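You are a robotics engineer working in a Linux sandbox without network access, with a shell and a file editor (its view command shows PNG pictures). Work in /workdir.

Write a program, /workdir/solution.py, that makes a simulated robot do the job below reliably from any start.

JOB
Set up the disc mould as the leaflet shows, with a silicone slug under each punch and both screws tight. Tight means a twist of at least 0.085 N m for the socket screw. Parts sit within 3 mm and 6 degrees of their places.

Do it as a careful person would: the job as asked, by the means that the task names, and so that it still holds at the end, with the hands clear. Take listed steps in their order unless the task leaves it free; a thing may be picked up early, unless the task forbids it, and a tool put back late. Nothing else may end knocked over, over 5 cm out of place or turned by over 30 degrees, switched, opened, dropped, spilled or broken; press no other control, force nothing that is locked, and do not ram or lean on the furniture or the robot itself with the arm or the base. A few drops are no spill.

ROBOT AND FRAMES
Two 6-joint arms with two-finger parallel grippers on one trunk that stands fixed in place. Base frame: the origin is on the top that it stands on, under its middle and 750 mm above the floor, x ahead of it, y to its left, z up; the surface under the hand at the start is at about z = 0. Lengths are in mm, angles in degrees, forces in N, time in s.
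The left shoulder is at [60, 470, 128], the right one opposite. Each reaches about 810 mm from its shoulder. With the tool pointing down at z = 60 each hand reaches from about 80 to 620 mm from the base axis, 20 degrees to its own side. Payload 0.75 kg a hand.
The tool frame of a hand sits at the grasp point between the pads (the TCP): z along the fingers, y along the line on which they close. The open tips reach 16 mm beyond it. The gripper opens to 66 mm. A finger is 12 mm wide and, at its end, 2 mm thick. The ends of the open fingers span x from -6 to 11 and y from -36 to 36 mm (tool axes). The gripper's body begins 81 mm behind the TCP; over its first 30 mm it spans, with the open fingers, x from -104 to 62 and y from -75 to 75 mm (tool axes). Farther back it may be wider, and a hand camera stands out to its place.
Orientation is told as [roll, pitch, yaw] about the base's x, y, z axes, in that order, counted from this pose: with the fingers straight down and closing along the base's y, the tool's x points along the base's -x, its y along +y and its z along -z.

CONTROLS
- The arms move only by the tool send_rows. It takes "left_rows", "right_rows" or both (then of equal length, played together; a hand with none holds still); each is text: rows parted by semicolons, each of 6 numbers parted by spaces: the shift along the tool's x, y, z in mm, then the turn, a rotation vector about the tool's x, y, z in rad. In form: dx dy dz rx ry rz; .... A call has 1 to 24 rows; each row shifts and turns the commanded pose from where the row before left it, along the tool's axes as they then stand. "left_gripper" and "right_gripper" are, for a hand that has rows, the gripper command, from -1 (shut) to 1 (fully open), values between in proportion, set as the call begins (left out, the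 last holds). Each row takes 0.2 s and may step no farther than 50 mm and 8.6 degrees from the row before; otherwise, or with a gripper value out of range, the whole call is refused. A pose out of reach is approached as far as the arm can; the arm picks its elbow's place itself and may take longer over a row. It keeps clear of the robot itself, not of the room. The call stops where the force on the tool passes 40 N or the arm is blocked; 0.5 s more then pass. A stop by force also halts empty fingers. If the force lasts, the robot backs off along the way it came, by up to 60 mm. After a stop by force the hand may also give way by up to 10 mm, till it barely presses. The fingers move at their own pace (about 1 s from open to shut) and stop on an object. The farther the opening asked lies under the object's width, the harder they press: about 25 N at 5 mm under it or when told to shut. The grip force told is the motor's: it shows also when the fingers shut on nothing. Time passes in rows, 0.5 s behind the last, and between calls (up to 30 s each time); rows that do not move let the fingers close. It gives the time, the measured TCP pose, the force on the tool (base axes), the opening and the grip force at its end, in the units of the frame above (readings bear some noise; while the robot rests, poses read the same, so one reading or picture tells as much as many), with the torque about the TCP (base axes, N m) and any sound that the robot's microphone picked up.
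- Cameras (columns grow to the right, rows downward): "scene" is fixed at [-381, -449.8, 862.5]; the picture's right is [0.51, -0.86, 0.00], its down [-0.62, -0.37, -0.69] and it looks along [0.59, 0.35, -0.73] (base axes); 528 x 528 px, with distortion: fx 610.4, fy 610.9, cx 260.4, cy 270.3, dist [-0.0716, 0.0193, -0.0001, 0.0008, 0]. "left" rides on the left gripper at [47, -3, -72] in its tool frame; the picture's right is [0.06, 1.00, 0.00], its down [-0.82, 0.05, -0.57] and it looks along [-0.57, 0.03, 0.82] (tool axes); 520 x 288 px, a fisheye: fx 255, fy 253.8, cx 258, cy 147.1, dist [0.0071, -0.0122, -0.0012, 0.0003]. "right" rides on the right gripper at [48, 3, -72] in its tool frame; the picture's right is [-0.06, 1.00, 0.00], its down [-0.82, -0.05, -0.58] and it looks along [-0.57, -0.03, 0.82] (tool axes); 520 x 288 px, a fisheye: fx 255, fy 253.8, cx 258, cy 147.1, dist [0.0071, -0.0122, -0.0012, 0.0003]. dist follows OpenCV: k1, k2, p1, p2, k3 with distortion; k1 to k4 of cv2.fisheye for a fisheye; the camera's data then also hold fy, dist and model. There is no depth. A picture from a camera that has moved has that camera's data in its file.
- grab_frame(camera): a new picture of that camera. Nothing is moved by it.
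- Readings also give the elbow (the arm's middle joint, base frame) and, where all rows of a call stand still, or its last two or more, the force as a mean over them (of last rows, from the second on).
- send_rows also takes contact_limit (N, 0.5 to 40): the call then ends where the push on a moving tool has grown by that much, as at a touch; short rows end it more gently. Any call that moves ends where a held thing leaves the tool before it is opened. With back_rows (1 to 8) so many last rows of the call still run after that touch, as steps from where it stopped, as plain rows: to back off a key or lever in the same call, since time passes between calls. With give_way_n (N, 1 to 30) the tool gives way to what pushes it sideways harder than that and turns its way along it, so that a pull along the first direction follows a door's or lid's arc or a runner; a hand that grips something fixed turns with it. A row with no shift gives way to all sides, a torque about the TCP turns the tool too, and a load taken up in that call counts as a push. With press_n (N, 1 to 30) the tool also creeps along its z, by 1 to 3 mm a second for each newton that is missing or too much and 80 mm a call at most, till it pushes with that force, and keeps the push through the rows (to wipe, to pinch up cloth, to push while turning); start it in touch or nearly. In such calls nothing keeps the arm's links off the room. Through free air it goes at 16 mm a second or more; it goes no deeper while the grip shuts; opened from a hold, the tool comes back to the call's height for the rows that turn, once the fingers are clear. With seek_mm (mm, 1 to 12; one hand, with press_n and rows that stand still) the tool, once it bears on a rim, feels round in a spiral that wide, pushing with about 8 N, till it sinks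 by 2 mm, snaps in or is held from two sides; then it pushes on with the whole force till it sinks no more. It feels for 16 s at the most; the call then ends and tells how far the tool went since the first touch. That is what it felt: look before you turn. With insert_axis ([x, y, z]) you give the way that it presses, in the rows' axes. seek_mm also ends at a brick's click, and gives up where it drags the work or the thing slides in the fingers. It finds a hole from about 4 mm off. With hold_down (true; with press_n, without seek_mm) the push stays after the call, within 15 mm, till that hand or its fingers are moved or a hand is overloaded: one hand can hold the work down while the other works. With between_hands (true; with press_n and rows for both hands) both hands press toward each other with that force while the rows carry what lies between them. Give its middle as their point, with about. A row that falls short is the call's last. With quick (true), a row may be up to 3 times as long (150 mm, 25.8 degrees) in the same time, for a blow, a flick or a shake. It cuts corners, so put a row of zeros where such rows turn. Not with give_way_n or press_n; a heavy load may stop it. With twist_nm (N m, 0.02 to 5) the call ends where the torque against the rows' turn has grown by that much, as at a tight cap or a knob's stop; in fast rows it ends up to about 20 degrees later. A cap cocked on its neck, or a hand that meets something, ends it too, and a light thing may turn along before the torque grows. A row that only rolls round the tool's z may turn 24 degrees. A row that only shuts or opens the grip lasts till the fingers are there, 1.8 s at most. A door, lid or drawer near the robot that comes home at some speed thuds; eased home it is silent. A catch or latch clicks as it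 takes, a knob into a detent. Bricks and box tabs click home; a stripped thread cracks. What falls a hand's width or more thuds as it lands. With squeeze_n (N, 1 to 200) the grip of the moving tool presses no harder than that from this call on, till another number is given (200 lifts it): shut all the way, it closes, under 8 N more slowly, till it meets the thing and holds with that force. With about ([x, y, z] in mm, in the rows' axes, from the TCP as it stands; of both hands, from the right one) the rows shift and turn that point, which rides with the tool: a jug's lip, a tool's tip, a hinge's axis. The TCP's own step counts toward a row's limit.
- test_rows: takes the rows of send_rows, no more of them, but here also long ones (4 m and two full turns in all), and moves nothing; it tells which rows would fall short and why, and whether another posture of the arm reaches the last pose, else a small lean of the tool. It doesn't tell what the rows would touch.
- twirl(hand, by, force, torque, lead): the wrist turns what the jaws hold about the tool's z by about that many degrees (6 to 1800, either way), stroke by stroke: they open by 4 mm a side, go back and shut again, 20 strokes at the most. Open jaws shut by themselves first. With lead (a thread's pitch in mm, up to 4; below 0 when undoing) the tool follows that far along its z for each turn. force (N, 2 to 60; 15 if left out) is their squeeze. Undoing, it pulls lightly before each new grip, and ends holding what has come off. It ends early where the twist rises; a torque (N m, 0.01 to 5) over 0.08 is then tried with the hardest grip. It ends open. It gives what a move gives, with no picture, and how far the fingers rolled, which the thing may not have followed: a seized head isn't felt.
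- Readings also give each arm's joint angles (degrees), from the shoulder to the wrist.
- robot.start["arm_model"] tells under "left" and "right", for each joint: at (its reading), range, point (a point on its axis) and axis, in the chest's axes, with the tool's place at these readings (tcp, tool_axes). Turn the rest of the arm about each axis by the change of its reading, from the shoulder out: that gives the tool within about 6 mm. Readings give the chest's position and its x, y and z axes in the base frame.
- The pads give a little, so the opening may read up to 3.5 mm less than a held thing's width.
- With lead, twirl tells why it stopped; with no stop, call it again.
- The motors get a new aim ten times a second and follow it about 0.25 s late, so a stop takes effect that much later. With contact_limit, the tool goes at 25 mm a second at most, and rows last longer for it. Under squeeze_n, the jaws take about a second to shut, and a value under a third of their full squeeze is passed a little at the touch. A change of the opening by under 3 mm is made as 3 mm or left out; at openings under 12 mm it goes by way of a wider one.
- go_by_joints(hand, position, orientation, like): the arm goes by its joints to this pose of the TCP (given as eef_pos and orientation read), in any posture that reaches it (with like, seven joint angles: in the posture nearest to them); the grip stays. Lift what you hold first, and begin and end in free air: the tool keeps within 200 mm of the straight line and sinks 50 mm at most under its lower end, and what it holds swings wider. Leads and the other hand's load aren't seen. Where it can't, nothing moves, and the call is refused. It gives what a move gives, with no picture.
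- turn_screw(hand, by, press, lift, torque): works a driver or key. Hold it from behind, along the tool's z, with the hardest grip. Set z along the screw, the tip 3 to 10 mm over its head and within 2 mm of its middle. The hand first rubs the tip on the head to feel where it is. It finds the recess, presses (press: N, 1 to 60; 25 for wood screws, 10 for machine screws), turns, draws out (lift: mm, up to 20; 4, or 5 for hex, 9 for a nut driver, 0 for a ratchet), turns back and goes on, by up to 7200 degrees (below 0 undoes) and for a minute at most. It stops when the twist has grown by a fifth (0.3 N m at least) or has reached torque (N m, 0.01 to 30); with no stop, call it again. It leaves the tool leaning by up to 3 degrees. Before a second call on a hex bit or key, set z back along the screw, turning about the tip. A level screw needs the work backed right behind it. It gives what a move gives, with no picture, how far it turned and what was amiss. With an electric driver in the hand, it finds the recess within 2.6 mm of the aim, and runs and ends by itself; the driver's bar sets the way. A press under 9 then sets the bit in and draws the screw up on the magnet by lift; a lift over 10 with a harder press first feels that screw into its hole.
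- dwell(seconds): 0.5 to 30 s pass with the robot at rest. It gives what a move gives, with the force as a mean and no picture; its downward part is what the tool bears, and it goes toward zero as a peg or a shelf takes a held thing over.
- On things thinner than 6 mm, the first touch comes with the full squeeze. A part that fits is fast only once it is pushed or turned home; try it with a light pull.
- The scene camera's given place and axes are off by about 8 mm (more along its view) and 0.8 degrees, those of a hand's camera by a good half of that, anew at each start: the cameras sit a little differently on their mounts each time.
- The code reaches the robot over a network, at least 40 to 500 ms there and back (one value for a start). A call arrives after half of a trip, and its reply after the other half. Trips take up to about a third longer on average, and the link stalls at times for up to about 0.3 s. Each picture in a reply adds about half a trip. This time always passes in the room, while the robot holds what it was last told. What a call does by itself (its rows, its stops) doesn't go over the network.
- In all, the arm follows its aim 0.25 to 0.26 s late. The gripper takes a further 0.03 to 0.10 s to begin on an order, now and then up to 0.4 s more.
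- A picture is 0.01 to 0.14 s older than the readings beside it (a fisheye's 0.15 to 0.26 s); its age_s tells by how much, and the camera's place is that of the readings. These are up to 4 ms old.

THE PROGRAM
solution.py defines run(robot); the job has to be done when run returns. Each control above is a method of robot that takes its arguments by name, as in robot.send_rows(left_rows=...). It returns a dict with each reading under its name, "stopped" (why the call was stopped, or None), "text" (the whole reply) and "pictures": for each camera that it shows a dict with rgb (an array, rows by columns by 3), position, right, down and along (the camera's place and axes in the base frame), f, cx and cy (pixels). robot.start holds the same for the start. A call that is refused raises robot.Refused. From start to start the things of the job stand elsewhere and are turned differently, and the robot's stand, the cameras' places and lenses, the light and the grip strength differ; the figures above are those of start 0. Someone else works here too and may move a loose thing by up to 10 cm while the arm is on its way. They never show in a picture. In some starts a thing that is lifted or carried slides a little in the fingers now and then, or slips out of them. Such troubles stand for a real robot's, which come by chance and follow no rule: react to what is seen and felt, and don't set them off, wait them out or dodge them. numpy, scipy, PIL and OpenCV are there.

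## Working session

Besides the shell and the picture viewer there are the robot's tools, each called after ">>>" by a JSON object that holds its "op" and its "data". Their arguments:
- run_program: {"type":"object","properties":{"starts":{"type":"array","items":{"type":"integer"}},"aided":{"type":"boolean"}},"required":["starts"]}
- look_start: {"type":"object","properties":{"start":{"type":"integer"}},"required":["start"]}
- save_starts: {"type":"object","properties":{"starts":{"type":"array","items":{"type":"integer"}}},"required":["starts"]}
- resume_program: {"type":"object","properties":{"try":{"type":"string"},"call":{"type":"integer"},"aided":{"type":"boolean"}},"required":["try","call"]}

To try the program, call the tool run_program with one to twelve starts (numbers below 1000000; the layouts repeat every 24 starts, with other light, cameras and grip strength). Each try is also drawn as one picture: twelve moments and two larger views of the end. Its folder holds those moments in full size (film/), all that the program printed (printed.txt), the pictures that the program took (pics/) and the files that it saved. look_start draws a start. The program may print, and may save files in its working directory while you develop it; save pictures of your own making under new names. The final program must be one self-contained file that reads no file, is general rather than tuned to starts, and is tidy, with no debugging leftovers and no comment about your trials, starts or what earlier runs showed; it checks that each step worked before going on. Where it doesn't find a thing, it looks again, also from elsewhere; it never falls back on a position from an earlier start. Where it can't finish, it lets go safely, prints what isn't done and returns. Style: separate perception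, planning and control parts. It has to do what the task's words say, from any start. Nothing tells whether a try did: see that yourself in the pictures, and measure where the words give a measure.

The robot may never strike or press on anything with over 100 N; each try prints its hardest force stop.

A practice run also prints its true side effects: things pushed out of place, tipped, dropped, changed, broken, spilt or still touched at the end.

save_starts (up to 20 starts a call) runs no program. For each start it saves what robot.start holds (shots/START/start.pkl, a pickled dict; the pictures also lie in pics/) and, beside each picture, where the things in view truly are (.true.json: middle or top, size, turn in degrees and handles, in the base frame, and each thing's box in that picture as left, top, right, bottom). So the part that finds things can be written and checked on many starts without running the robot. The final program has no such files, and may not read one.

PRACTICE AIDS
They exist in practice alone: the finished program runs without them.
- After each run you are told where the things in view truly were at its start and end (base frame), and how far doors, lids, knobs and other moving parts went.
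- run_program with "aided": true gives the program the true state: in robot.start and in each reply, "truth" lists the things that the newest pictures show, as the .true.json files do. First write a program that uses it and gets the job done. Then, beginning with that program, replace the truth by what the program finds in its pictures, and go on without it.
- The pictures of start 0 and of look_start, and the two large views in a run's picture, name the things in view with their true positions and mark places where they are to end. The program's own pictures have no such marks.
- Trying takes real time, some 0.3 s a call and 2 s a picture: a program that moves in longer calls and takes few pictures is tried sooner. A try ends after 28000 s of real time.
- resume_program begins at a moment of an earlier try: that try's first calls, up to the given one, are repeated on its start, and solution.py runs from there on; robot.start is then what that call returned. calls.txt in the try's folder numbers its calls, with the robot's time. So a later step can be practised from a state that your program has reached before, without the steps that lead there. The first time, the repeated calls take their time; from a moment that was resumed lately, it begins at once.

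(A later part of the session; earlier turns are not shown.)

```bash
cd /workdir; cat src/00_head.py src/26_bench.py
```

```text
"""Sets up the disc mould: inserts, retainer plate, screws, slugs, punches, pillars, press plate, thermometer.

Parts of the file:
  shapes      what the parts and the robot measure
  perception  shapes fitted to the pictures of the hand cameras, and the arms calibrated from them
  planning    kinematics, clearances, choice of grasps and paths
  control     moves, grips and insertions
  job         the leaflet's steps, each one checked

Lengths are in mm. Poses are 4 x 4 matrices; a_b is the pose of frame b in frame a.
"""
import copy
import itertools
from collections import Counter, defaultdict
from dataclasses import dataclass, field, replace

import cv2
import numpy as np
from numpy.linalg import inv, norm
from scipy.spatial.transform import Rotation

UP = np.array([0.0, 0.0, 1.0])
TOOL_DOWN = np.diag([-1.0, 1.0, -1.0])


class Trouble(Exception):
    """A step did not work."""


class Absent(Trouble):
    """A part is not where it was thought to be."""


class Askew(Trouble):
    """A part cannot be set in as it is held."""


class NoSlug(Askew):
    """A punch has sunk too deep."""


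class MouldMoved(Trouble):
    """The mould is not where it was seen before."""


# A computation that a poor picture upsets is dealt with like any other trouble.
TROUBLES = (Trouble, ValueError, cv2.error)


def first_of(option):
    return option[0]


def pose(position=(0, 0, 0), rotation=None):
    matrix = np.eye(4)
    matrix[:3, 3] = position
    if rotation is not None:
        matrix[:3, :3] = rotation
    return matrix


def turn(rotvec):
    return cv2.Rodrigues(np.array(rotvec, float))[0]


def rotvec_of(rotation):
    return Rotation.from_matrix(rotation).as_rotvec()


def flat_pose(x, y, yaw=0.0, z=0.0):
    """An upright pose; yaw in degrees."""
    return pose((x, y, z), turn(UP * np.radians(yaw)))


def yaw_of(matrix):
    return np.degrees(np.arctan2(matrix[1, 0], matrix[0, 0]))


def tilt_of(matrix):
    return np.degrees(np.arccos(np.clip(matrix[2, 2], -1, 1)))


def wrap(degrees, period=360.0):
    return (degrees + period / 2) % period - period / 2


def step_pose(step):
    """The pose of a shift and a rotation vector."""
    return pose(step[:3], turn(step[3:6]))


def step_of(matrix):
    return np.r_[matrix[:3, 3], rotvec_of(matrix[:3, :3])]


def pose_gap(a, b):
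    """Shift and turn, in their parent's axes, that take pose b to pose a."""
    return np.r_[a[:3, 3] - b[:3, 3], rotvec_of(a[:3, :3] @ b[:3, :3].T)]


def shifted(matrix, shift):
    return pose(shift) @ matrix


def carry(matrix, points):
    return np.asarray(points, float) @ matrix[:3, :3].T + matrix[:3, 3]


# ======================================================================================================
# Perception: what lies where
# ======================================================================================================

HELD_SPREAD = spread((0.7, 0.3, 0.5), (0.8, 2.0, 1))
SLID_SPREAD = spread((3.0, 0.5, 4.0), (2, 8, 3))
SLIDES = [step_pose((x, 0, z, 0, np.radians(pivot), 0))
          for x in (-4, 0, 4) for z in (-3, 0, 3, 7) for pivot in (-10, 0, 10)]


@dataclass(eq=False)
class Holder(Thing):
    """The mould or the rack, with what stands in it. Members are in its frame, and the first is its own body."""
    members: list

    @property
    def whole(self):
        return Stack(tuple(self.members))


@dataclass(eq=False)
class Held(Thing):
    """A thing in the tool's frame. Fits start from its anchor, so that their errors do not add up."""
    width: float

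    def __post_init__(self):
        self.anchor = self.as_grasped = self.pose


def upright(matrix, level=None):
    return flat_pose(*matrix[:2, 3], yaw_of(matrix), matrix[2, 3] if level is None else level)


def within(picture, camera, thing):
    """The share of a thing's top that lies in the picture, and not too far off."""
    points = carry(inv(camera) @ thing.pose, thing.shape.face())
    return np.mean(picture.shows(picture.project(points)) & (norm(points, axis=1) < 420))


def shows_ring_in_bore(picture, camera_insert, radius, height):
    """How clearly a picture shows a ring that lies down in an insert's bore, from 0 to 1."""
    eye, (points, tangents) = inv(camera_insert)[:3, 3], ring(0, 0, height, radius, 48)
    at_mouth = points + (eye - points) * (INSERT.height - height) / (eye[2] - height)
    seen = picture.shows(picture.project(carry(camera_insert, points)))
    seen &= norm(at_mouth[:, :2], axis=1) < INSERT.bore - 1
    if seen.sum() < 8:
        return 0.0
    pixels, normals = pixels_and_normals(picture, camera_insert, points[seen], tangents[seen])
    offsets, strength = picture.edges_across(pixels, normals, 3)
    return (strength * np.exp(-0.5 * offsets ** 2)).max(1).mean()


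class Bench:
    """The things on the bench, as the pictures have shown them."""

    def __init__(self, calibration):
        self.calibration = calibration
        self.mould = self.rack = self.leaflet = None
        self.keys = []
        self.slots = [Thing(shape, pose((x, 0, z))) for shape, x, z in RACK_SLOTS]
        self.racked = [Thing(RACK, pose()), *self.slots]
        self.loose = []
        self.mirages = []
        self.searched = defaultdict(list)
        self.missed_at = None

    def things(self, without=None):
        """Everything that is known, in the base frame."""
        joined = [Thing(member.shape, holder.pose @ member.pose) for holder in (self.mould, self.rack) if holder
                  for member in holder.members if without not in (holder, member)]
        return joined + [thing for thing in (*self.loose, self.leaflet) if thing and thing is not without]

    def blockers(self, camera, without=None):
        return [thing.seen_from(camera) for thing in (*self.things(without), *MAST)]

    def pose_of(self, part):
        return at_rest(part.shape, self.rack.pose @ part.pose if part in self.racked else part.pose)

    def spares(self, shape):
        return [part for part in self.loose + (self.racked if self.rack else []) if part.shape is shape]

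    def forget(self, part):
        for known in (self.racked, self.loose):
            if part in known:
                known.remove(part)

    def refute(self, part):
        """Forgets a part that a close look has not borne out. What is refuted twice is not believed again."""
        self.mirages.append(Thing(part.shape, self.pose_of(part)))
        self.missed_at = self.mirages[-1].middle
        self.forget(part)

    def is_mirage(self, thing):
        return sum(old.shape is thing.shape and old.fallen == thing.fallen and norm(old.middle - thing.middle) < 10
                   for old in self.mirages) > 1

    def fits_of(self, thing, pictures):
        """For each picture that should show a thing, its fit there."""
        pairs = []
        for picture in pictures:
            camera = self.calibration.camera(picture)
            if within(picture, camera, thing) > 0.4:
                blockers = self.blockers(camera, thing)
                fit = fit_resting(picture, camera, thing, spread((4, 4, 2), (0.6, 0.6, 2)), star(4, 3),
                                  COARSE[1:], blockers, thing.whole if isinstance(thing, Holder) else None)
                if not looks_like(picture, thing.shape, fit.pose, blockers):
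                    fit.score = min(fit.score, 0.3)
                pairs += [(picture, fit)] * bool(fit.seen > 0.3)
        return pairs

    def candidates(self, shape, pictures, least_support=0.04):
        """Unknown things of one shape that stand on the mat, those that most pictures agree on first."""
        found, others = [], [*self.things(), *MAST]
        for picture in pictures:
            camera = self.calibration.camera(picture)
            for fit in find_loose(picture, camera, shape, others):
                seen = on_bench(shape, camera @ fit.pose)
                found += ([Holder(RACK, seen @ flat_pose(0, 0, half), self.racked) for half in (0, 180)]
                          if shape is RACK else [Thing(shape, seen)])
        distinct = [a for k, a in enumerate(found) if not self.is_mirage(a)
                    and not any(norm(pose_gap(a.pose, b.pose) * (1, 1, 1, 9, 9, 9)) < 5 for b in found[:k])]
        support = {thing: sum(fit.seen ** 2 * (fit.score - 0.5) for _, fit in self.fits_of(thing, pictures))
                   for thing in distinct}
        ranked = []
        for thing in sorted(distinct, key=lambda thing: -support[thing]):
            apart = max(18, shape.height / 2)
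            if support[thing] > least_support and all(norm(thing.middle - other.middle) > apart for other in ranked):
                ranked.append(thing)
        note('cands', shape.name, [(t.middle[:2].round().tolist(), round(tilt_of(t.pose)), round(yaw_of(t.pose)), round(float(support[t]), 2)) for t in ranked])  #DEV
        return ranked

    def learn_from(self, thing, pictures):
        """Calibrates the arms on a flat thing."""
        for picture, fit in self.fits_of(thing, pictures):
            if fit.score > (0.6 if thing is self.rack else 0.75) and fit.seen > 0.45:
                self.calibration.add(picture, fit, thing)

    def find_mould(self, pictures):
        """Finds the bolster with arms that are not calibrated yet, and takes a first calibration from it."""
        sightings = [(picture, fit) for picture in pictures
                     for fit in find_loose(picture, self.calibration.camera(picture), BOLSTER, list(MAST), rough=True)]
        sightings.sort(key=lambda pair: -pair[1].seen * (pair[1].score - 0.65))
        mould, chosen = None, {}
        for picture, fit in sightings:
            seen = upright(self.calibration.camera(picture) @ fit.pose, 0.0)
            note('bolster', picture.side, '%.2f %.2f' % (fit.score, fit.seen), seen[:2, 3], round(yaw_of(seen)))  #DEV
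            mould = mould or Holder(BOLSTER, seen, [Thing(BOLSTER, pose())])
            if abs(wrap(yaw_of(seen) - yaw_of(mould.pose))) < 15 and norm(seen[:3, 3] - mould.place) < 70:
                chosen.setdefault(picture.side, (picture, fit))
        if len(chosen) < len(self.calibration.arms):
            return False
        self.mould = mould
        for picture, fit in chosen.values():
            self.calibration.add(picture, fit, mould)
        return True

    def find_mould_again(self, pictures):
        """Finds the mould, with all that is in it, by its uppermost plate."""
        plate = [member for member in self.mould.members if isinstance(member.shape, Block)][-1]
        best = (0.08, None)
        for picture in pictures:
            camera = self.calibration.camera(picture)
            for guess in Overhead(picture, camera, plate.place[2] + plate.shape.height, 2.5).matches(plate.shape, 2):
                for half in (0, 180):
                    mould = inv(camera) @ guess @ flat_pose(0, 0, half) @ inv(plate.pose)
                    fit = fit_shape(picture, self.mould.whole, mould, spread((4, 4, 2), (0.6, 0.6, 3)), COARSE[1:])
                    best = max(best, (fit.seen * (fit.score - 0.6), camera @ fit.pose), key=first_of)
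        if best[1] is not None:
            self.mould.pose = upright(best[1], 0.0)
        return best[1] is not None

    def find_leaflet(self, pictures):
        self.leaflet = None
        rims = [paper_rim(picture, self.calibration.camera(picture), self.things()) for picture in pictures]
        self.leaflet = fit_leaflet(np.vstack(rims))

    def find_rack(self, pictures):
        """Looks for the rack, unless the pictures bear out its known place or do not show that."""
        if self.rack is None or max((fit.score for _, fit in self.fits_of(self.rack, pictures)), default=1) < 0.55:
            self.rack = None
            self.rack = next(iter(self.candidates(RACK, pictures)), None)

    def find_in_rack(self, shape, pictures):
        """Looks into the rack's slots for this shape that are thought to be empty."""
        self.find_rack(pictures)
        for slot in self.slots:
            if self.rack and slot.shape is shape and slot not in self.racked:
                self.racked.append(slot)
                part = Thing(shape, self.pose_of(slot))
                seen = [self.see_spare(picture, slot) is not None for picture in pictures
                        if within(picture, self.calibration.camera(picture), part) > 0.9]
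                if self.is_mirage(part) or sum(seen) <= len(seen) / 2:
                    self.racked.remove(slot)

    def find_spares(self, shape, count, pictures, **options):
        """Makes up the known parts of a shape to this count, as far as the pictures show more."""
        missing = count - len(self.spares(shape))
        if missing > 0:
            self.loose += self.candidates(shape, pictures, **options)[:missing]

    def views(self, pictures, more):
        """Pictures as views of the base frame, in which the known things and some more are blockers."""
        cameras = [self.calibration.camera(picture) for picture in pictures]
        return [View(picture, camera, self.blockers(camera) + [thing.seen_from(camera) for thing in more])
                for picture, camera in zip(pictures, cameras)]

    def suspects(self, shape, pictures):
        """Places at which a part of this shape may have come to rest, those that were searched least often first."""
        more = [*self.keys, *ARM_FEET.values()]
        views = self.views(pictures, more)
        middle = np.mean([view.camera[:2, 3] for view in views], axis=0)
        places = [thing.middle for thing in self.candidates(shape, pictures, 0.2)]
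        places += Search(views, shape, [*self.things(), *MAST, *more]).places(
            np.maximum(middle - 330, BENCH_LOW), np.minimum(middle + 330, BENCH_HIGH), 8)
        note('suspects', shape.name, np.round(places).tolist())  #DEV
        return sorted(places, key=lambda place: sum(norm((place - old)[:2]) < 45 for old in self.searched[shape]))

    def find_near(self, shape, place, pictures):
        """Looks for an unknown part of this shape, in any pose, in close pictures of a place."""
        self.searched[shape].append(place)
        keys = self.keys if shape is SCREW else []
        others = [*self.things(), *MAST, *keys]
        part = len(pictures) > 1 and find_astray(self.views(pictures, keys), shape, place, others)
        note('near', shape.name, place.round(), len(pictures), part and (part.middle, round(tilt_of(part.pose))))  #DEV
        if part and not self.is_mirage(part):
            self.loose.append(part)

    def find_key(self, pictures):
        self.keys = [Thing(KEY_ROOM, stand.pose) for stand in self.candidates(KEY_STAND, pictures)[:1]]

    def see_holder(self, picture, holder, blockers=(), guess=None):
        """The pose at which a picture shows the mould or the rack; None if it is not near its place.

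        Its known place follows if it has been pushed.
        """
        camera = self.calibration.camera(picture)
        guess = inv(camera) @ (holder.pose if guess is None else guess)
        fit = fit_around(picture, holder.whole, guess, spread((2, 2, 2.5), (0.35, 0.35, 0.5)),
                         [pose(UP * z) for z in (0, -3, 3)], COARSE[2:], blockers)
        if fit.score < 0.6 and fit.seen > 0.12:
            fit = fit_around(picture, holder.whole, guess, spread((5, 5, 2.5), (0.35, 0.35, 2.5)),
                             star(7), COARSE, blockers)
        note('  group %s %.2f %.2f' % (holder.shape.name, fit.score, fit.seen), step_of(inv(guess) @ fit.pose) * DEG)  #DEV
        if fit.score < 0.55 or fit.seen < (0.08 if fit.score > 0.75 else 0.12):
            return None
        seen = camera @ fit.pose
        if norm(pose_gap(seen, holder.pose) * (1, 1, 0, 0, 0, 80)) > 2.5:
            holder.pose = upright(seen, 0.0)
        return seen

    def see_bolster(self, picture, mould):
        """Refines the mould's pose by the bolster's edges alone, since what lies on it has play."""
        camera = self.calibration.camera(picture)
        guess = inv(camera) @ mould
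        others = [Thing(member.shape, guess @ member.pose) for member in self.mould.members[1:]]
        fit = fit_shape(picture, BOLSTER, guess, spread(1.5, (0.3, 0.3, 1)), FINE[1:], others)
        note('  bolster %.2f %d' % (fit.score, fit.points), step_of(inv(guess) @ fit.pose) * DEG)  #DEV
        return camera @ fit.pose if fit.score > 0.55 else mould

    def see_member(self, picture, mould, member, blockers=(), rise=0.0, tilt=0.05):
        """The fit, in the mould's frame, of a part in it. It may stand higher by up to rise, and tilt so much."""
        camera_mould = inv(self.calibration.camera(picture)) @ mould
        others = [*blockers, *(Thing(m.shape, camera_mould @ m.pose) for m in self.mould.members if m is not member)]
        aside = max(0.4, 0.3 * tilt)
        covariance = spread((aside, aside, 0.2 + rise / 3), (tilt, tilt, 0.5))
        axes = ring(0, 0, 0, np.radians(1.8 * tilt), 5)[0] if tilt > 1 else ()
        leans = [pose()] + [pose(rotation=turn(axis)) for axis in axes]
        offsets = [pose(UP * z) @ lean for z in np.arange(0, rise + 1, 3) for lean in leans]
        fit = fit_around(picture, member.shape, camera_mould @ member.pose, covariance, offsets, FINE[1:], others)
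        if rise and not has_its_colour(picture, member.shape, fit.pose, others):
            fit.score = min(fit.score, 0.3)
        fit.pose = inv(camera_mould) @ fit.pose
        return fit

    def see_cocked(self, sightings, member, rise):
        """The pose, in the mould's frame, of a part that may sit high or cocked; None unless the pictures agree on one.

        Sightings are pictures with the mould's pose in each.
        """
        cameras = [inv(mould) @ self.calibration.camera(picture) for picture, mould in sightings]
        views = [View(picture, camera, [other.seen_from(camera) for other in self.mould.members])
                 for (picture, _), camera in zip(sightings, cameras)]
        guesses = [self.see_member(picture, mould, member, rise=rise, tilt=5.0) for picture, mould in sightings]
        fits = [fit_views(views, member.shape, guess.pose, spread(1.5, 4)) for guess in guesses if guess.score > 0.65]
        note('  cocked', [(round(float(f.score), 2), round(float(f.seen), 2), (pose_gap(f.pose, member.pose) * DEG).round(1).tolist()) for f in guesses + fits])  #DEV
        best = max(fits, key=lambda fit: fit.score, default=Fit(member.pose))
        return best.pose if best.score > (0.68 if member.shape is SLUG else 0.52) and best.seen > 0.4 else None

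    def see_play(self, picture, plate):
        """The pose, in the mould's frame, of the plate on top of it; None unless it and the bolster are seen."""
        guess = inv(self.calibration.camera(picture)) @ self.mould.pose @ plate.pose
        top = fit_around(picture, replace(plate.shape, aloft=True), guess, spread((3, 3, 2.5), (0.2, 0.2, 1)),
                         star(3.5), COARSE[2:])
        under = top.pose @ inv(plate.pose)
        blockers = [Thing(member.shape, under @ member.pose) for member in (plate, *self.mould.members[1:])]
        base = fit_around(picture, BOLSTER, under, spread((3, 3, 0.3), (0.05, 0.05, 1)), star(3), FINE, blockers)
        note('  play %.2f %.2f %.2f %d' % (top.score, top.seen, base.score, base.points), pose_gap(inv(base.pose) @ top.pose, plate.pose) * DEG, true_play())  #DEV
        return inv(base.pose) @ top.pose if min(top.score, base.score) > 0.7 and base.points > 20 else None

    def see_slug(self, picture, mould, slug):
        """Above zero if a picture shows a slug's top down in its insert, below zero if it shows the bare bottom."""
        insert = min((m for m in self.mould.members if m.shape is INSERT), key=lambda m: norm(m.place - slug.place))
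        camera_insert = inv(self.calibration.camera(picture)) @ mould @ self.see_member(picture, mould, insert).pose
        eye = inv(camera_insert)[:3, 3] - UP * INSERT.height
        if norm(eye[:2]) > 0.5 * eye[2]:
            return 0.0
        return (shows_ring_in_bore(picture, camera_insert, SLUG_TOP_RADIUS, BORE_BOTTOM + SLUG_THICKNESS)
                - shows_ring_in_bore(picture, camera_insert, INSERT.bore, BORE_BOTTOM))

    def see_mould_with(self, picture, member):
        """The mould's pose in a picture, whether this part is in it or not; None if it is not near its place."""
        filled = self.see_holder(picture, Holder(BOLSTER, self.mould.pose, self.mould.members + [member]))
        return self.see_holder(picture, self.mould) if filled is None else filled

    def judge(self, picture, mould, member, expected):
        """1 if a picture shows a part at home in the mould, -1 if it shows that it is not, and else 0."""
        if member.shape is SLUG:
            evidence = self.see_slug(picture, mould, member)
            note('  judge slug %.2f' % evidence)  #DEV
            return int(evidence > 0.1) - int(evidence < -0.15)
        fit = self.see_member(picture, mould, member, rise=5.0, tilt=2.0 if member.shape is THERMOMETER else 0.5)
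        off = abs(fit.pose[2, 3] - member.place[2])
        note('  judge %.2f %.2f' % (fit.score, fit.seen), pose_gap(fit.pose, member.pose) * DEG)  #DEV
        if fit.seen < 0.25:
            return 0
        return int(fit.score > (0.55 if expected else 0.68) and off < 3) - int(fit.score < 0.52 or off > 4)

    def see_spare(self, picture, part, guess=None):
        """Where a picture shows a part that is still to be set in; None if it is not near its place or the guess."""
        camera, reach = self.calibration.camera(picture), 6.0 if guess is None else 2.0
        if guess is None and part in self.racked:
            rack = self.see_holder(picture, self.rack)
            if rack is not None:
                guess, reach = at_rest(part.shape, rack @ part.pose), 2.0
        thing = Thing(part.shape, self.pose_of(part) if guess is None else guess)
        blockers, flat = self.blockers(camera, part), isinstance(part.shape, Block)
        fit = fit_resting(picture, camera, thing, spread((reach, reach, 2 if flat else 0.3), (0.3, 0.3, 3)),
                          star(reach), COARSE if reach > 3 else FINE, blockers)
        note('  spare %s %.2f %.2f' % (part.shape.name, fit.score, fit.seen), pose_gap(camera @ fit.pose, thing.pose) * DEG)  #DEV
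        coloured = any(test(picture, part.shape, fit.pose, blockers) for test in (has_its_colour, is_not_mat))
        return at_rest(part.shape, camera @ fit.pose) if fit.score > 0.5 and coloured else None

    def is_unmoved(self, picture, held):
        """Whether a part that has been pushed into the mould is still where it was in the fingers."""
        guess, pinch = inv(self.calibration.mount(picture.side)) @ held.pose, inv(held.pose) @ pose(PINCH)
        fit = fit_shape(picture, held.shape, guess, spread_in(pinch, HELD_SPREAD), FINE[1:],
                        self.blockers(self.calibration.camera(picture)))
        note('  unmoved %.2f %.2f' % (fit.score, fit.seen), step_of(inv(pinch) @ inv(guess) @ fit.pose @ pinch) * DEG)  #DEV
        return fit.score > 0.2

    def see_held(self, picture, held):
        """Updates a held part's pose in the tool's frame. Returns the fit's score.

        A part slides out of the fingers far more readily than into them, so it takes less to believe that, or that
        it has not slid after all.
        """
        mount = self.calibration.mount(picture.side)
        guess, pinch = inv(mount) @ held.anchor, inv(held.anchor) @ pose(PINCH)

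        def merit(slid):
            outward = step_of(inv(guess @ pinch) @ slid.pose @ pinch)[2] > 2.2
            likely = outward or norm(pose_gap(mount @ slid.pose, held.as_grasped)[:3]) < 1.5
            return slid.score - (0.35 if not likely else 0.2 if held.shape is SLUG else 0.08)

        fit = fit_shape(picture, held.shape, guess, spread_in(pinch, HELD_SPREAD), FINE[1:])
        slid = max((fit_shape(picture, held.shape, guess, spread_in(pinch, SLID_SPREAD),
                              start=guess @ pinch @ slide @ inv(pinch)) for slide in SLIDES), key=merit)
        note('  held %.2f %.2f' % (fit.score, fit.seen), step_of(inv(pinch) @ inv(guess) @ fit.pose @ pinch) * DEG, 'slid %.2f' % slid.score, step_of(inv(pinch) @ inv(guess) @ slid.pose @ pinch) * DEG, picture.opening, 'ADOPT' * int(merit(slid) > fit.score))  #DEV
        if merit(slid) > fit.score:
            fit, held.anchor = slid, mount @ slid.pose
        held.pose = mount @ fit.pose
        return fit.score
```

```bash
cd /workdir; cat src/60_fitter.py
```

```text
# ======================================================================================================
# Control: going about, and looking round
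# ======================================================================================================

class Hands:
    """Both hands. One is at work while the other is parked."""

    def __init__(self, robot, bench):
        self.bench = bench
        self.of = {side: Hand(robot, side, bench.calibration) for side in SIDES}
        self.at_work = None

    @property
    def carrier(self):
        """The hand that holds a part, if one does."""
        return next((hand for hand in self.of.values() if hand.held), None)

    def use(self, side):
        """The hand of this side, with the other one out of its way."""
        if self.at_work and self.at_work.side != side:
            self.park()
        self.at_work = self.of[side]
        return self.at_work

    def space(self, obstacles):
        return Space(self.at_work.side, [*self.bench.things(), *obstacles], self.at_work.opening, self.at_work.held)

    def travel(self, tool, obstacles=()):
        hand = self.at_work
        path = self.space(obstacles).path(hand.arm.joints(hand.tool), hand.arm.joints(tool))
        hand.swing(*[hand.calibration.joints(hand.side, hand.arm.tool(joints)) for joints in path])

    def park(self):
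        if self.at_work:
            self.travel(self.at_work.arm.tool(PARK))
            self.at_work = None

    def withdraw(self):
        """Backs the hand at work away from a trouble, and notes where it has lost a part."""
        hand = self.at_work
        if hand is None:
            return
        hand.relax()
        if hand.held and hand.opening < 2:
            hand.held, self.bench.missed_at = None, carry(hand.tool, PINCH)
        if not hand.held and hand.squeeze > 5:
            hand.set_opening(hand.opening + 14)
        hand.rise(np.clip(150 - hand.tool[2, 3], 0, 45))

    def free(self, tools, least_gap, obstacles=()):
        """Those of these poses at which the hand at work has room."""
        return [tool for tool, gap in zip(tools, self.space(obstacles).postures(tools)[1]) if gap > least_gap]

    def pictures_from(self, tools, obstacles=()):
        for tool in tools:
            self.travel(tool, obstacles)
            yield self.at_work.look()

    def open_hand(self, side):
        """The hand of this side, with its fingers out of its camera's way."""
        hand = self.use(side)
        if hand.opening < WIDEST_OPENING - 6:
            self.travel(hand.arm.tool(NEAR_VIEW + WAIST * np.clip(hand.joints[0], 20, 90)))
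            hand.set_opening(WIDEST_OPENING)
        return hand

    def look_over(self, side, shift=0.0):
        """Pictures of all the bench that one hand can see."""
        arm = self.open_hand(side).arm
        return list(self.pictures_from(self.free([arm.tool(joints + WAIST * shift) for joints in SURVEY[side]], 22)))

    def look_at(self, place, side=None):
        """Pictures of a place from near by; with the nearer hand, unless one is named."""
        hand = self.open_hand(side or ("left" if place[1] > 0 else "right"))
        free = (next(iter(self.free(tools, 22)), None) for tools in views_of(hand.arm, place))
        return list(self.pictures_from([tool for tool in free if tool is not None][:4]))


def mount_of(start, side):
    """The camera's pose on the gripper as the robot tells it."""
    data = start["pictures"][side]
    axes = Rotation.from_matrix(np.c_[data["right"], data["down"], data["along"]]).as_matrix()
    return inv(read_pose(start, side)) @ pose(data["position"], axes)


class Scout:
    """Takes the hand cameras round until the bench's things are known."""

    def __init__(self, hands, start):
        self.hands, self.bench, self.start = hands, hands.bench, start

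    def calibrate(self):
        """Finds the cameras' mounts and the bolster. Returns the pictures that it took, for each side."""
        hands, calibration, pictures = self.hands, self.bench.calibration, {}
        calibration.sightings.clear()
        calibration.mounts.clear()
        for side in SIDES:
            pictures[side] = hands.look_over(side)
            calibration.set_mount(side, *fit_mount(pictures[side], mount_of(self.start, side)))
            for picture in pictures[side]:
                picture.mask_fingers(calibration.mount(side))
        for shift in (8, -8, None):
            if self.bench.find_mould(pictures["left"] + pictures["right"]):
                return pictures
            for side in SIDES if shift else ():
                pictures[side] += hands.look_over(side, shift)
        raise Trouble("the bolster is not in sight")

    def survey(self):
        """Calibrates the arms and finds everything."""
        bench = self.bench
        for hand in self.hands.of.values():
            if hand is not self.hands.at_work:
                hand.swing(PARK)
        pictures = self.calibrate()
        bench.find_rack(pictures["right"])
        bench.find_leaflet(pictures["left"] + pictures["right"])
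        for side in SIDES[::-1]:
            close = self.hands.look_at(bench.mould.place, side)
            bench.learn_from(bench.mould, close + pictures[side])
            pictures[side] += close
        if bench.rack:
            bench.learn_from(bench.rack, pictures["right"])
        for shape in (RETAINER, PRESS_PLATE):
            bench.find_spares(shape, 1, pictures["left"])
            for plate in bench.spares(shape):
                bench.learn_from(plate, pictures["left"])
        bench.find_leaflet(pictures["left"] + pictures["right"])
        bench.find_key(pictures["right"])
        for shape in (INSERT, PUNCH, SLUG):
            bench.find_spares(shape, len(POCKETS), pictures[HANDLING[shape].side])

    def provide(self, shape, count):
        """Looks for parts of a shape while fewer than so many are known: where one was last missed, then all over."""
        bench, (first, second) = self.bench, sides_for(shape)

        def lacking():
            return len(bench.spares(shape)) < count

        def examine(place):
            pictures = self.hands.look_at(place)
            if shape in RACKED:
                bench.find_in_rack(shape, pictures)
            if lacking():
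                bench.find_near(shape, place, pictures)

        missed_at, bench.missed_at = bench.missed_at, None
        if lacking() and missed_at is not None:
            examine(missed_at)
        for side, shift in ((first, 0), (second, 0), (first, 9)):
            if not lacking():
                return
            pictures = self.hands.look_over(side, shift)
            if shape in RACKED:
                bench.find_in_rack(shape, pictures)
            else:
                bench.find_spares(shape, count, pictures, least_support=0.2)
            for suspect in bench.suspects(shape, pictures)[:2] if lacking() and pictures else ():
                if lacking():
                    examine(suspect)
        if not bench.spares(shape):
            raise Absent(f"no {shape.name} is in sight")

    def search_mould(self):
        """Looks for the mould with an empty hand, while the other keeps what it holds."""
        sides = [side for side, hand in self.hands.of.items() if not hand.held]
        looks = (self.hands.look_over(side, shift) for shift in (0, 9) for side in sides)
        if not any(map(self.bench.find_mould_again, looks)):
            raise MouldMoved("the mould is not in sight")

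    def pictures_over(self, point, obstacle):
        """Yields close pictures of a point of the mould, by the hand at work if that has room there."""
        hands = self.hands
        for side in sorted(SIDES, key=lambda side: hands.of[side] is not hands.at_work):
            tools = hands.free(views_over(hands.use(side).arm, point), 6, [obstacle])
            yield from hands.pictures_from(tools, [obstacle])
            if len(tools) > 1:
                return

    def inspect(self, seat, felt):
        """Looks into a seat. Returns whether its part is home, and else the part, if it sits there high or cocked.

        That the hand has just felt the part go home counts as much as one picture.
        """
        bench, member = self.bench, Thing(seat.shape, seat.at(seat.home))
        highest = Thing(seat.shape, bench.mould.pose @ seat.at(seat.home if felt else seat.rim))
        top = carry(bench.mould.pose, (*seat.place, max(seat.home + seat.shape.height, seat.rim)))
        votes, sightings = int(felt), []
        for picture in itertools.chain([self.hands.at_work.look()] if felt else [], self.pictures_over(top, highest)):
            mould = bench.see_mould_with(picture, member)
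            if mould is not None:
                sightings.append((picture, mould))
                votes += bench.judge(picture, mould, member, felt)
            if votes > 1:
                return True, None
        if not sightings and not felt:
            raise MouldMoved("the mould is not where it was")
        seen = bench.see_cocked(sightings, member, seat.rim - seat.home + 3)
        if seen is None:
            return votes > 0, None
        home = norm(seen[:3, 3] - member.place) < 3 and tilt_of(seen) < 6
        return home, None if home else Thing(seat.shape, sightings[-1][1] @ seen)

    def measure(self, seat):
        """The pose, in the mould's frame, of the plate on top: the median of views of the bolster's free end."""
        bench, plate = self.bench, Thing(seat.shape, seat.at(seat.home))
        self.hands.open_hand("left" if bench.mould.pose[1, 0] > 0 else "right")
        end = carry(bench.mould.pose, (*THERMOMETER_HOLE, seat.home - 10))
        pictures = self.pictures_over(end, Thing(seat.shape, bench.mould.pose @ plate.pose))
        poses = [seen for seen in (bench.see_play(picture, plate) for picture in pictures) if seen is not None]
        return sorted(poses, key=lambda seen: norm(seen[:3, 3] - plate.place))[len(poses) // 2] if poses else None


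# ======================================================================================================
# Control: taking, setting in, tightening
# ======================================================================================================

class Fitter:
    """Handles the parts."""

    # Where the foot is aimed, from the hole as seen, at one attempt after another.
    AIMS = ((0, 0), (0, 0), *ring(0, 0, 0, 1.2, 4)[0][:, :2], (0, 0), *ring(0, 0, 0, 2.2, 6)[0][:, :2])
    SNUG_TWIST, TIGHT_TWIST = 0.06, 0.085

    def __init__(self, hands):
        self.hands, self.bench = hands, hands.bench
        self.failed_grasps = []
        self.was_at_seat = False

    def take(self, seat, parts, look=True):
        """Takes one of these parts for a seat and lifts it."""
        self.grip(seat, parts, look)
        self.hands.at_work.rise(LIFT)

    def grip(self, seat, parts, look=True):
        """Shuts the fingers on one of these parts. Returns the pose at which it was seen."""
        bench, shape = self.bench, seat.shape
        grasp = Route(bench, seat, self.failed_grasps).grasp(parts)
        self.failed_grasps.append(grasp)
        hand, part, width = self.hands.use(grasp.side), grasp.part, grasp.grip.width
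        seen, over = bench.pose_of(part), overhang(shape, inv(grasp.grip.tool))
        look = look and not grasp.is_blind(bench)
        note(' take', shape.name, grasp.side, grasp.grip.lean, grasp.spin, width, grasp.opening, 'look' * look, seen[:3, 3], round(tilt_of(seen)))  #DEV
        hand.set_opening(grasp.opening)
        self.hands.travel(drawn_back(grasp.tool(seen), over + HOVER))
        if look:
            seen = bench.see_spare(hand.look(), part)
        if look and seen is not None:
            hand.slide(drawn_back(grasp.tool(seen), over + 6))
            seen = bench.see_spare(hand.look(), part, seen)
        if seen is None:
            bench.refute(part)
            raise Absent(f"the {shape.name} is not where it was")
        tool, frame = grasp.tool(seen), grasp.frame(seen)
        hand.slide(tool, 6)
        if all(hand.home_in(carry(tool, PINCH)) > tolerance for tolerance in (3.0, 3.5)):
            raise Trouble(f"the fingers do not get to the {shape.name}")
        hand.set_opening(0)
        note('  shut', hand.opening, hand.squeeze, carry(hand.tool, PINCH) - carry(tool, PINCH))  #DEV
        if not hand.grips(width):
            bench.refute(part)
            raise Absent(f"the fingers have missed the {shape.name}")
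        bench.forget(part)
        self.failed_grasps.remove(grasp)
        in_hand = shifted(inv(tool) @ frame, (carry(inv(hand.tool) @ tool, PINCH) - PINCH) * (1, 0, 1))
        hand.held = Held(shape, in_hand, width)
        return seen

    def see_held(self, picture):
        hand = self.hands.at_work
        if hand.opening < 2:
            raise Trouble(f"the {hand.held.shape.name} has slipped out")
        if self.bench.see_held(picture, hand.held) < 0.35 or not hand.grips(hand.held.width):
            raise Askew(f"the {hand.held.shape.name} lies askew in the hand")

    def see_hole(self, seat, mould=None):
        """Looks at the held part and at the mould. Returns the mould's pose as it suits this seat."""
        bench, hand = self.bench, self.hands.at_work
        picture = hand.look()
        self.see_held(picture)
        blockers = [hand.held.seen_from(bench.calibration.mount(hand.side))]
        seen = bench.see_holder(picture, bench.mould, blockers, mould)
        if seen is None:
            if mould is None:
                raise MouldMoved("the mould is not where it was")
            return mould
        hole = seat.at(seat.rim)[:3, 3]
        rim = carry(seen, hole)
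        for member in bench.mould.members:
            if seat.opens_in(member):
                fit = bench.see_member(picture, seen, member, blockers)
                note('  target %.2f %.2f' % (fit.score, fit.seen), carry(fit.pose @ inv(member.pose), hole) - hole)  #DEV
                rim = carry(seen @ fit.pose @ inv(member.pose), hole)
        level = upright(seen)
        return shifted(level, rim - carry(level, hole))

    def beside(self, tool):
        """A pose next to this one, which shows what a held plate hides."""
        options = [shifted(tool, tool[:3, 1] * shift) for shift in (-52, 52)]
        return options[np.argmax(self.hands.space(()).postures(options)[1])]

    def bring_in(self, seat):
        """Carries the held part to its seat and feels it into the hole. Returns the probe and the mould's pose."""
        bench, hand = self.bench, self.hands.use(self.hands.carrier.side)
        self.see_held(hand.look())
        held, planned = hand.held, hand.held.pose
        cost, spin = plan_seating(bench, hand.side, seat, planned, held.width, short=1.4)
        if not np.isfinite(cost):
            raise Askew(f"this grasp of the {seat.shape.name} does not suit its seat")

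        def part_over(mould, gap):
            if tilt_of(inv(planned) @ held.pose) > 10:
                raise Trouble(f"the {seat.shape.name} has turned in the fingers")
            return mould @ seat.at(seat.rim + gap) @ flat_pose(0, 0, spin)

        flat, over = isinstance(seat.shape, Block), part_over(bench.mould.pose, HOVER) @ inv(held.pose)
        self.hands.travel(self.beside(over) if flat else over)
        self.was_at_seat = True
        mould = self.see_hole(seat)
        if flat:
            hand.slide(part_over(mould, HOVER) @ inv(held.pose))
        probe = Probe(hand)
        for aim in self.AIMS:
            hand.slide(part_over(mould, 10) @ inv(held.pose), 8)
            mould = self.see_hole(seat, mould)
            note('  peck', aim, pose_gap(probe.pose, part_over(mould, 0)) * DEG)  #DEV
            if abs(probe.height - mould[2, 3] - seat.rim - 10) > 5 or tilt_of(probe.pose) > 1.2:
                hand.slide(part_over(mould, 10) @ inv(held.pose), 8)
            if probe.enter(shifted(part_over(mould, 0), (*aim, 0))):
                return probe, mould
            probe.back_off()
        raise Askew(f"the {seat.shape.name} does not go in")

    def set_in(self, seat):
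        """Sets the held part into its seat and lets go. Tells whether it was felt to go home."""
        probe, mould = self.bring_in(seat)
        bottom = carry(mould, (*seat.place, seat.home + seat.fall))
        tolerance, aim = 3.5 if seat.shape is SCREW else 1.5, bottom[2] - (6 if seat.shape is PUNCH else 2)
        probe.sink(aim)
        for radius in (2.0, 4.0, 4.0):
            if probe.height > bottom[2] + tolerance:
                probe.wiggle(radius, 1.0 if isinstance(seat.shape, Block) else 4.0)
                probe.sink(aim)
        if seat.shape is PILLAR and probe.height > bottom[2] + tolerance + 0.5:
            probe.work_in(bottom[2] + 0.5)
        for _ in range(2):
            if probe.height > bottom[2] + (1.2 if seat.shape is SCREW else 4.0):
                probe.centre(bottom)
                probe.sink(aim)
        note('  sunk to %.1f' % (probe.height - mould[2, 3]))  #DEV
        if seat.shape is PUNCH and probe.height < bottom[2] - 4.5:
            raise NoSlug("there is no slug under the punch")
        if seat.shape is SCREW and not self.bench.is_unmoved(probe.hand.look(), probe.held):
            raise Askew("the screw has moved in the fingers")
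        felt = probe.height < bottom[2] + tolerance + 1 and probe.hand.grips(probe.held.width)
        if seat.shape is PRESS_PLATE and felt:
            probe.centre(bottom)
        self.let_go()
        return felt

    def shift(self, seat, lying):
        """Moves a plate, which lies at this pose of the mould's frame, to the middle of its seat."""
        seen = self.grip(seat, [Thing(seat.shape, self.bench.mould.pose @ lying)])
        Probe(self.hands.at_work).centre((seen @ inv(lying) @ seat.at(seat.home))[:3, 3])
        self.let_go()

    def let_go(self):
        hand, held = self.hands.at_work, self.hands.at_work.held
        hand.relax()
        hand.set_opening(held.width + HANDLING[held.shape].slack)
        hand.held = None
        hand.rise(overhang(held.shape, held.pose) + HOVER)

    def put_down(self, seat):
        """Puts the held part, which is meant for this seat, on a free place of the bench."""
        hand = self.hands.use(self.hands.carrier.side)
        rest = Route(self.bench, seat).rest(hand.side, hand.held)
        note(' put down', rest[:3, 3], round(tilt_of(rest)), round(lean_of(hand.held.pose)))  #DEV
        self.hands.travel(shifted(rest, UP * (HOVER + 8)) @ inv(hand.held.pose))
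        hand.slide(shifted(rest, UP * 9) @ inv(hand.held.pose), 8)
        probe = Probe(hand)
        probe.sink(rest[2, 3] - 3)
        self.bench.loose.append(Thing(hand.held.shape, on_bench(hand.held.shape, probe.pose)))
        self.let_go()

    def see_screw(self, screw):
        """Where the foot of a screw is that stands in the mould. Its known height rises if it is seen to be higher."""
        picture = self.hands.at_work.look()
        mould = self.bench.see_holder(picture, self.bench.mould)
        if mould is None:
            raise MouldMoved("the mould is not where it was")
        mould = self.bench.see_bolster(picture, mould)
        fit = self.bench.see_member(picture, mould, screw, rise=4.0, tilt=0.4)
        note('  screw %.2f %.2f' % (fit.score, fit.seen), fit.pose[:3, 3] - screw.place, screw.place[2], true_of(Seat(SCREW, screw.place[:2], 0, 0), self.bench))  #DEV
        if fit.score < 0.55:
            return carry(mould, screw.place)
        if fit.pose[2, 3] > screw.place[2] + 1.7:
            screw.place[2] = fit.pose[2, 3]
        return carry(mould, (*fit.pose[:2, 3], screw.place[2]))

    def come_to_screw(self, screw):
        """Brings the better hand over a screw, ready to turn it."""
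        mould = self.bench.mould.pose
        side, first, last = plan_strokes(self.bench.things(without=screw), carry(mould, (*screw.place[:2], SCREW_HOME)))
        hand = self.hands.use(side)
        note(' turn', side, first, last)  #DEV
        hand.set_opening(TURNING_OPENING + 6)
        self.hands.travel(turning_pose(carry(mould, screw.place) + UP * HOVER, first))
        return Turner(hand, self.see_screw(screw), first, last)

    def look_again(self, turner, screw):
        turner.hand.slide(shifted(turner.start, UP * 15), 8)
        turner.foot = self.see_screw(screw)

    def run_down(self, turner, screw, height):
        """Turns a screw until it is seen to be down to a height."""
        for _ in range(4):
            for _ in range(min(int(np.ceil((screw.place[2] - height) / turner.advance)), 5)):
                turner.stroke(Turner.QUICK)
                drop = min(turner.advance, screw.place[2] - SCREW_HOME)
                screw.place[2] -= drop
                turner.foot = turner.foot - UP * drop
            self.look_again(turner, screw)
            if screw.place[2] < height + 0.05:
                return
        raise Trouble("the screw does not go down")

    def start_screw(self, screw):
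        turner = self.come_to_screw(screw)
        self.run_down(turner, screw, SCREW_HOME + 3.5)
        turner.hand.rise(HOVER)

    def tighten(self, screw):
        """Runs a screw down and turns on while the fingers slip on its head. Tells whether it was felt to be tight.

        The screw creeps on under the slipping fingers, and the weaker their squeeze, the more strokes that takes.
        """
        turner = self.come_to_screw(screw)
        self.run_down(turner, screw, SCREW_HOME)
        turner.reaches(self.SNUG_TWIST, 5)
        for count in range(int(np.clip(1.4 * (37 - turner.squeeze), 6, 22))):
            if count % 5 == 0:
                self.look_again(turner, screw)
            turner.stroke(Turner.SLOW)
        tight = turner.reaches(self.TIGHT_TWIST, 4)
        self.look_again(turner, screw)
        if screw.place[2] > SCREW_HOME + 0.05:
            raise Trouble("the screw is not down")
        turner.hand.rise(HOVER)
        return tight
```

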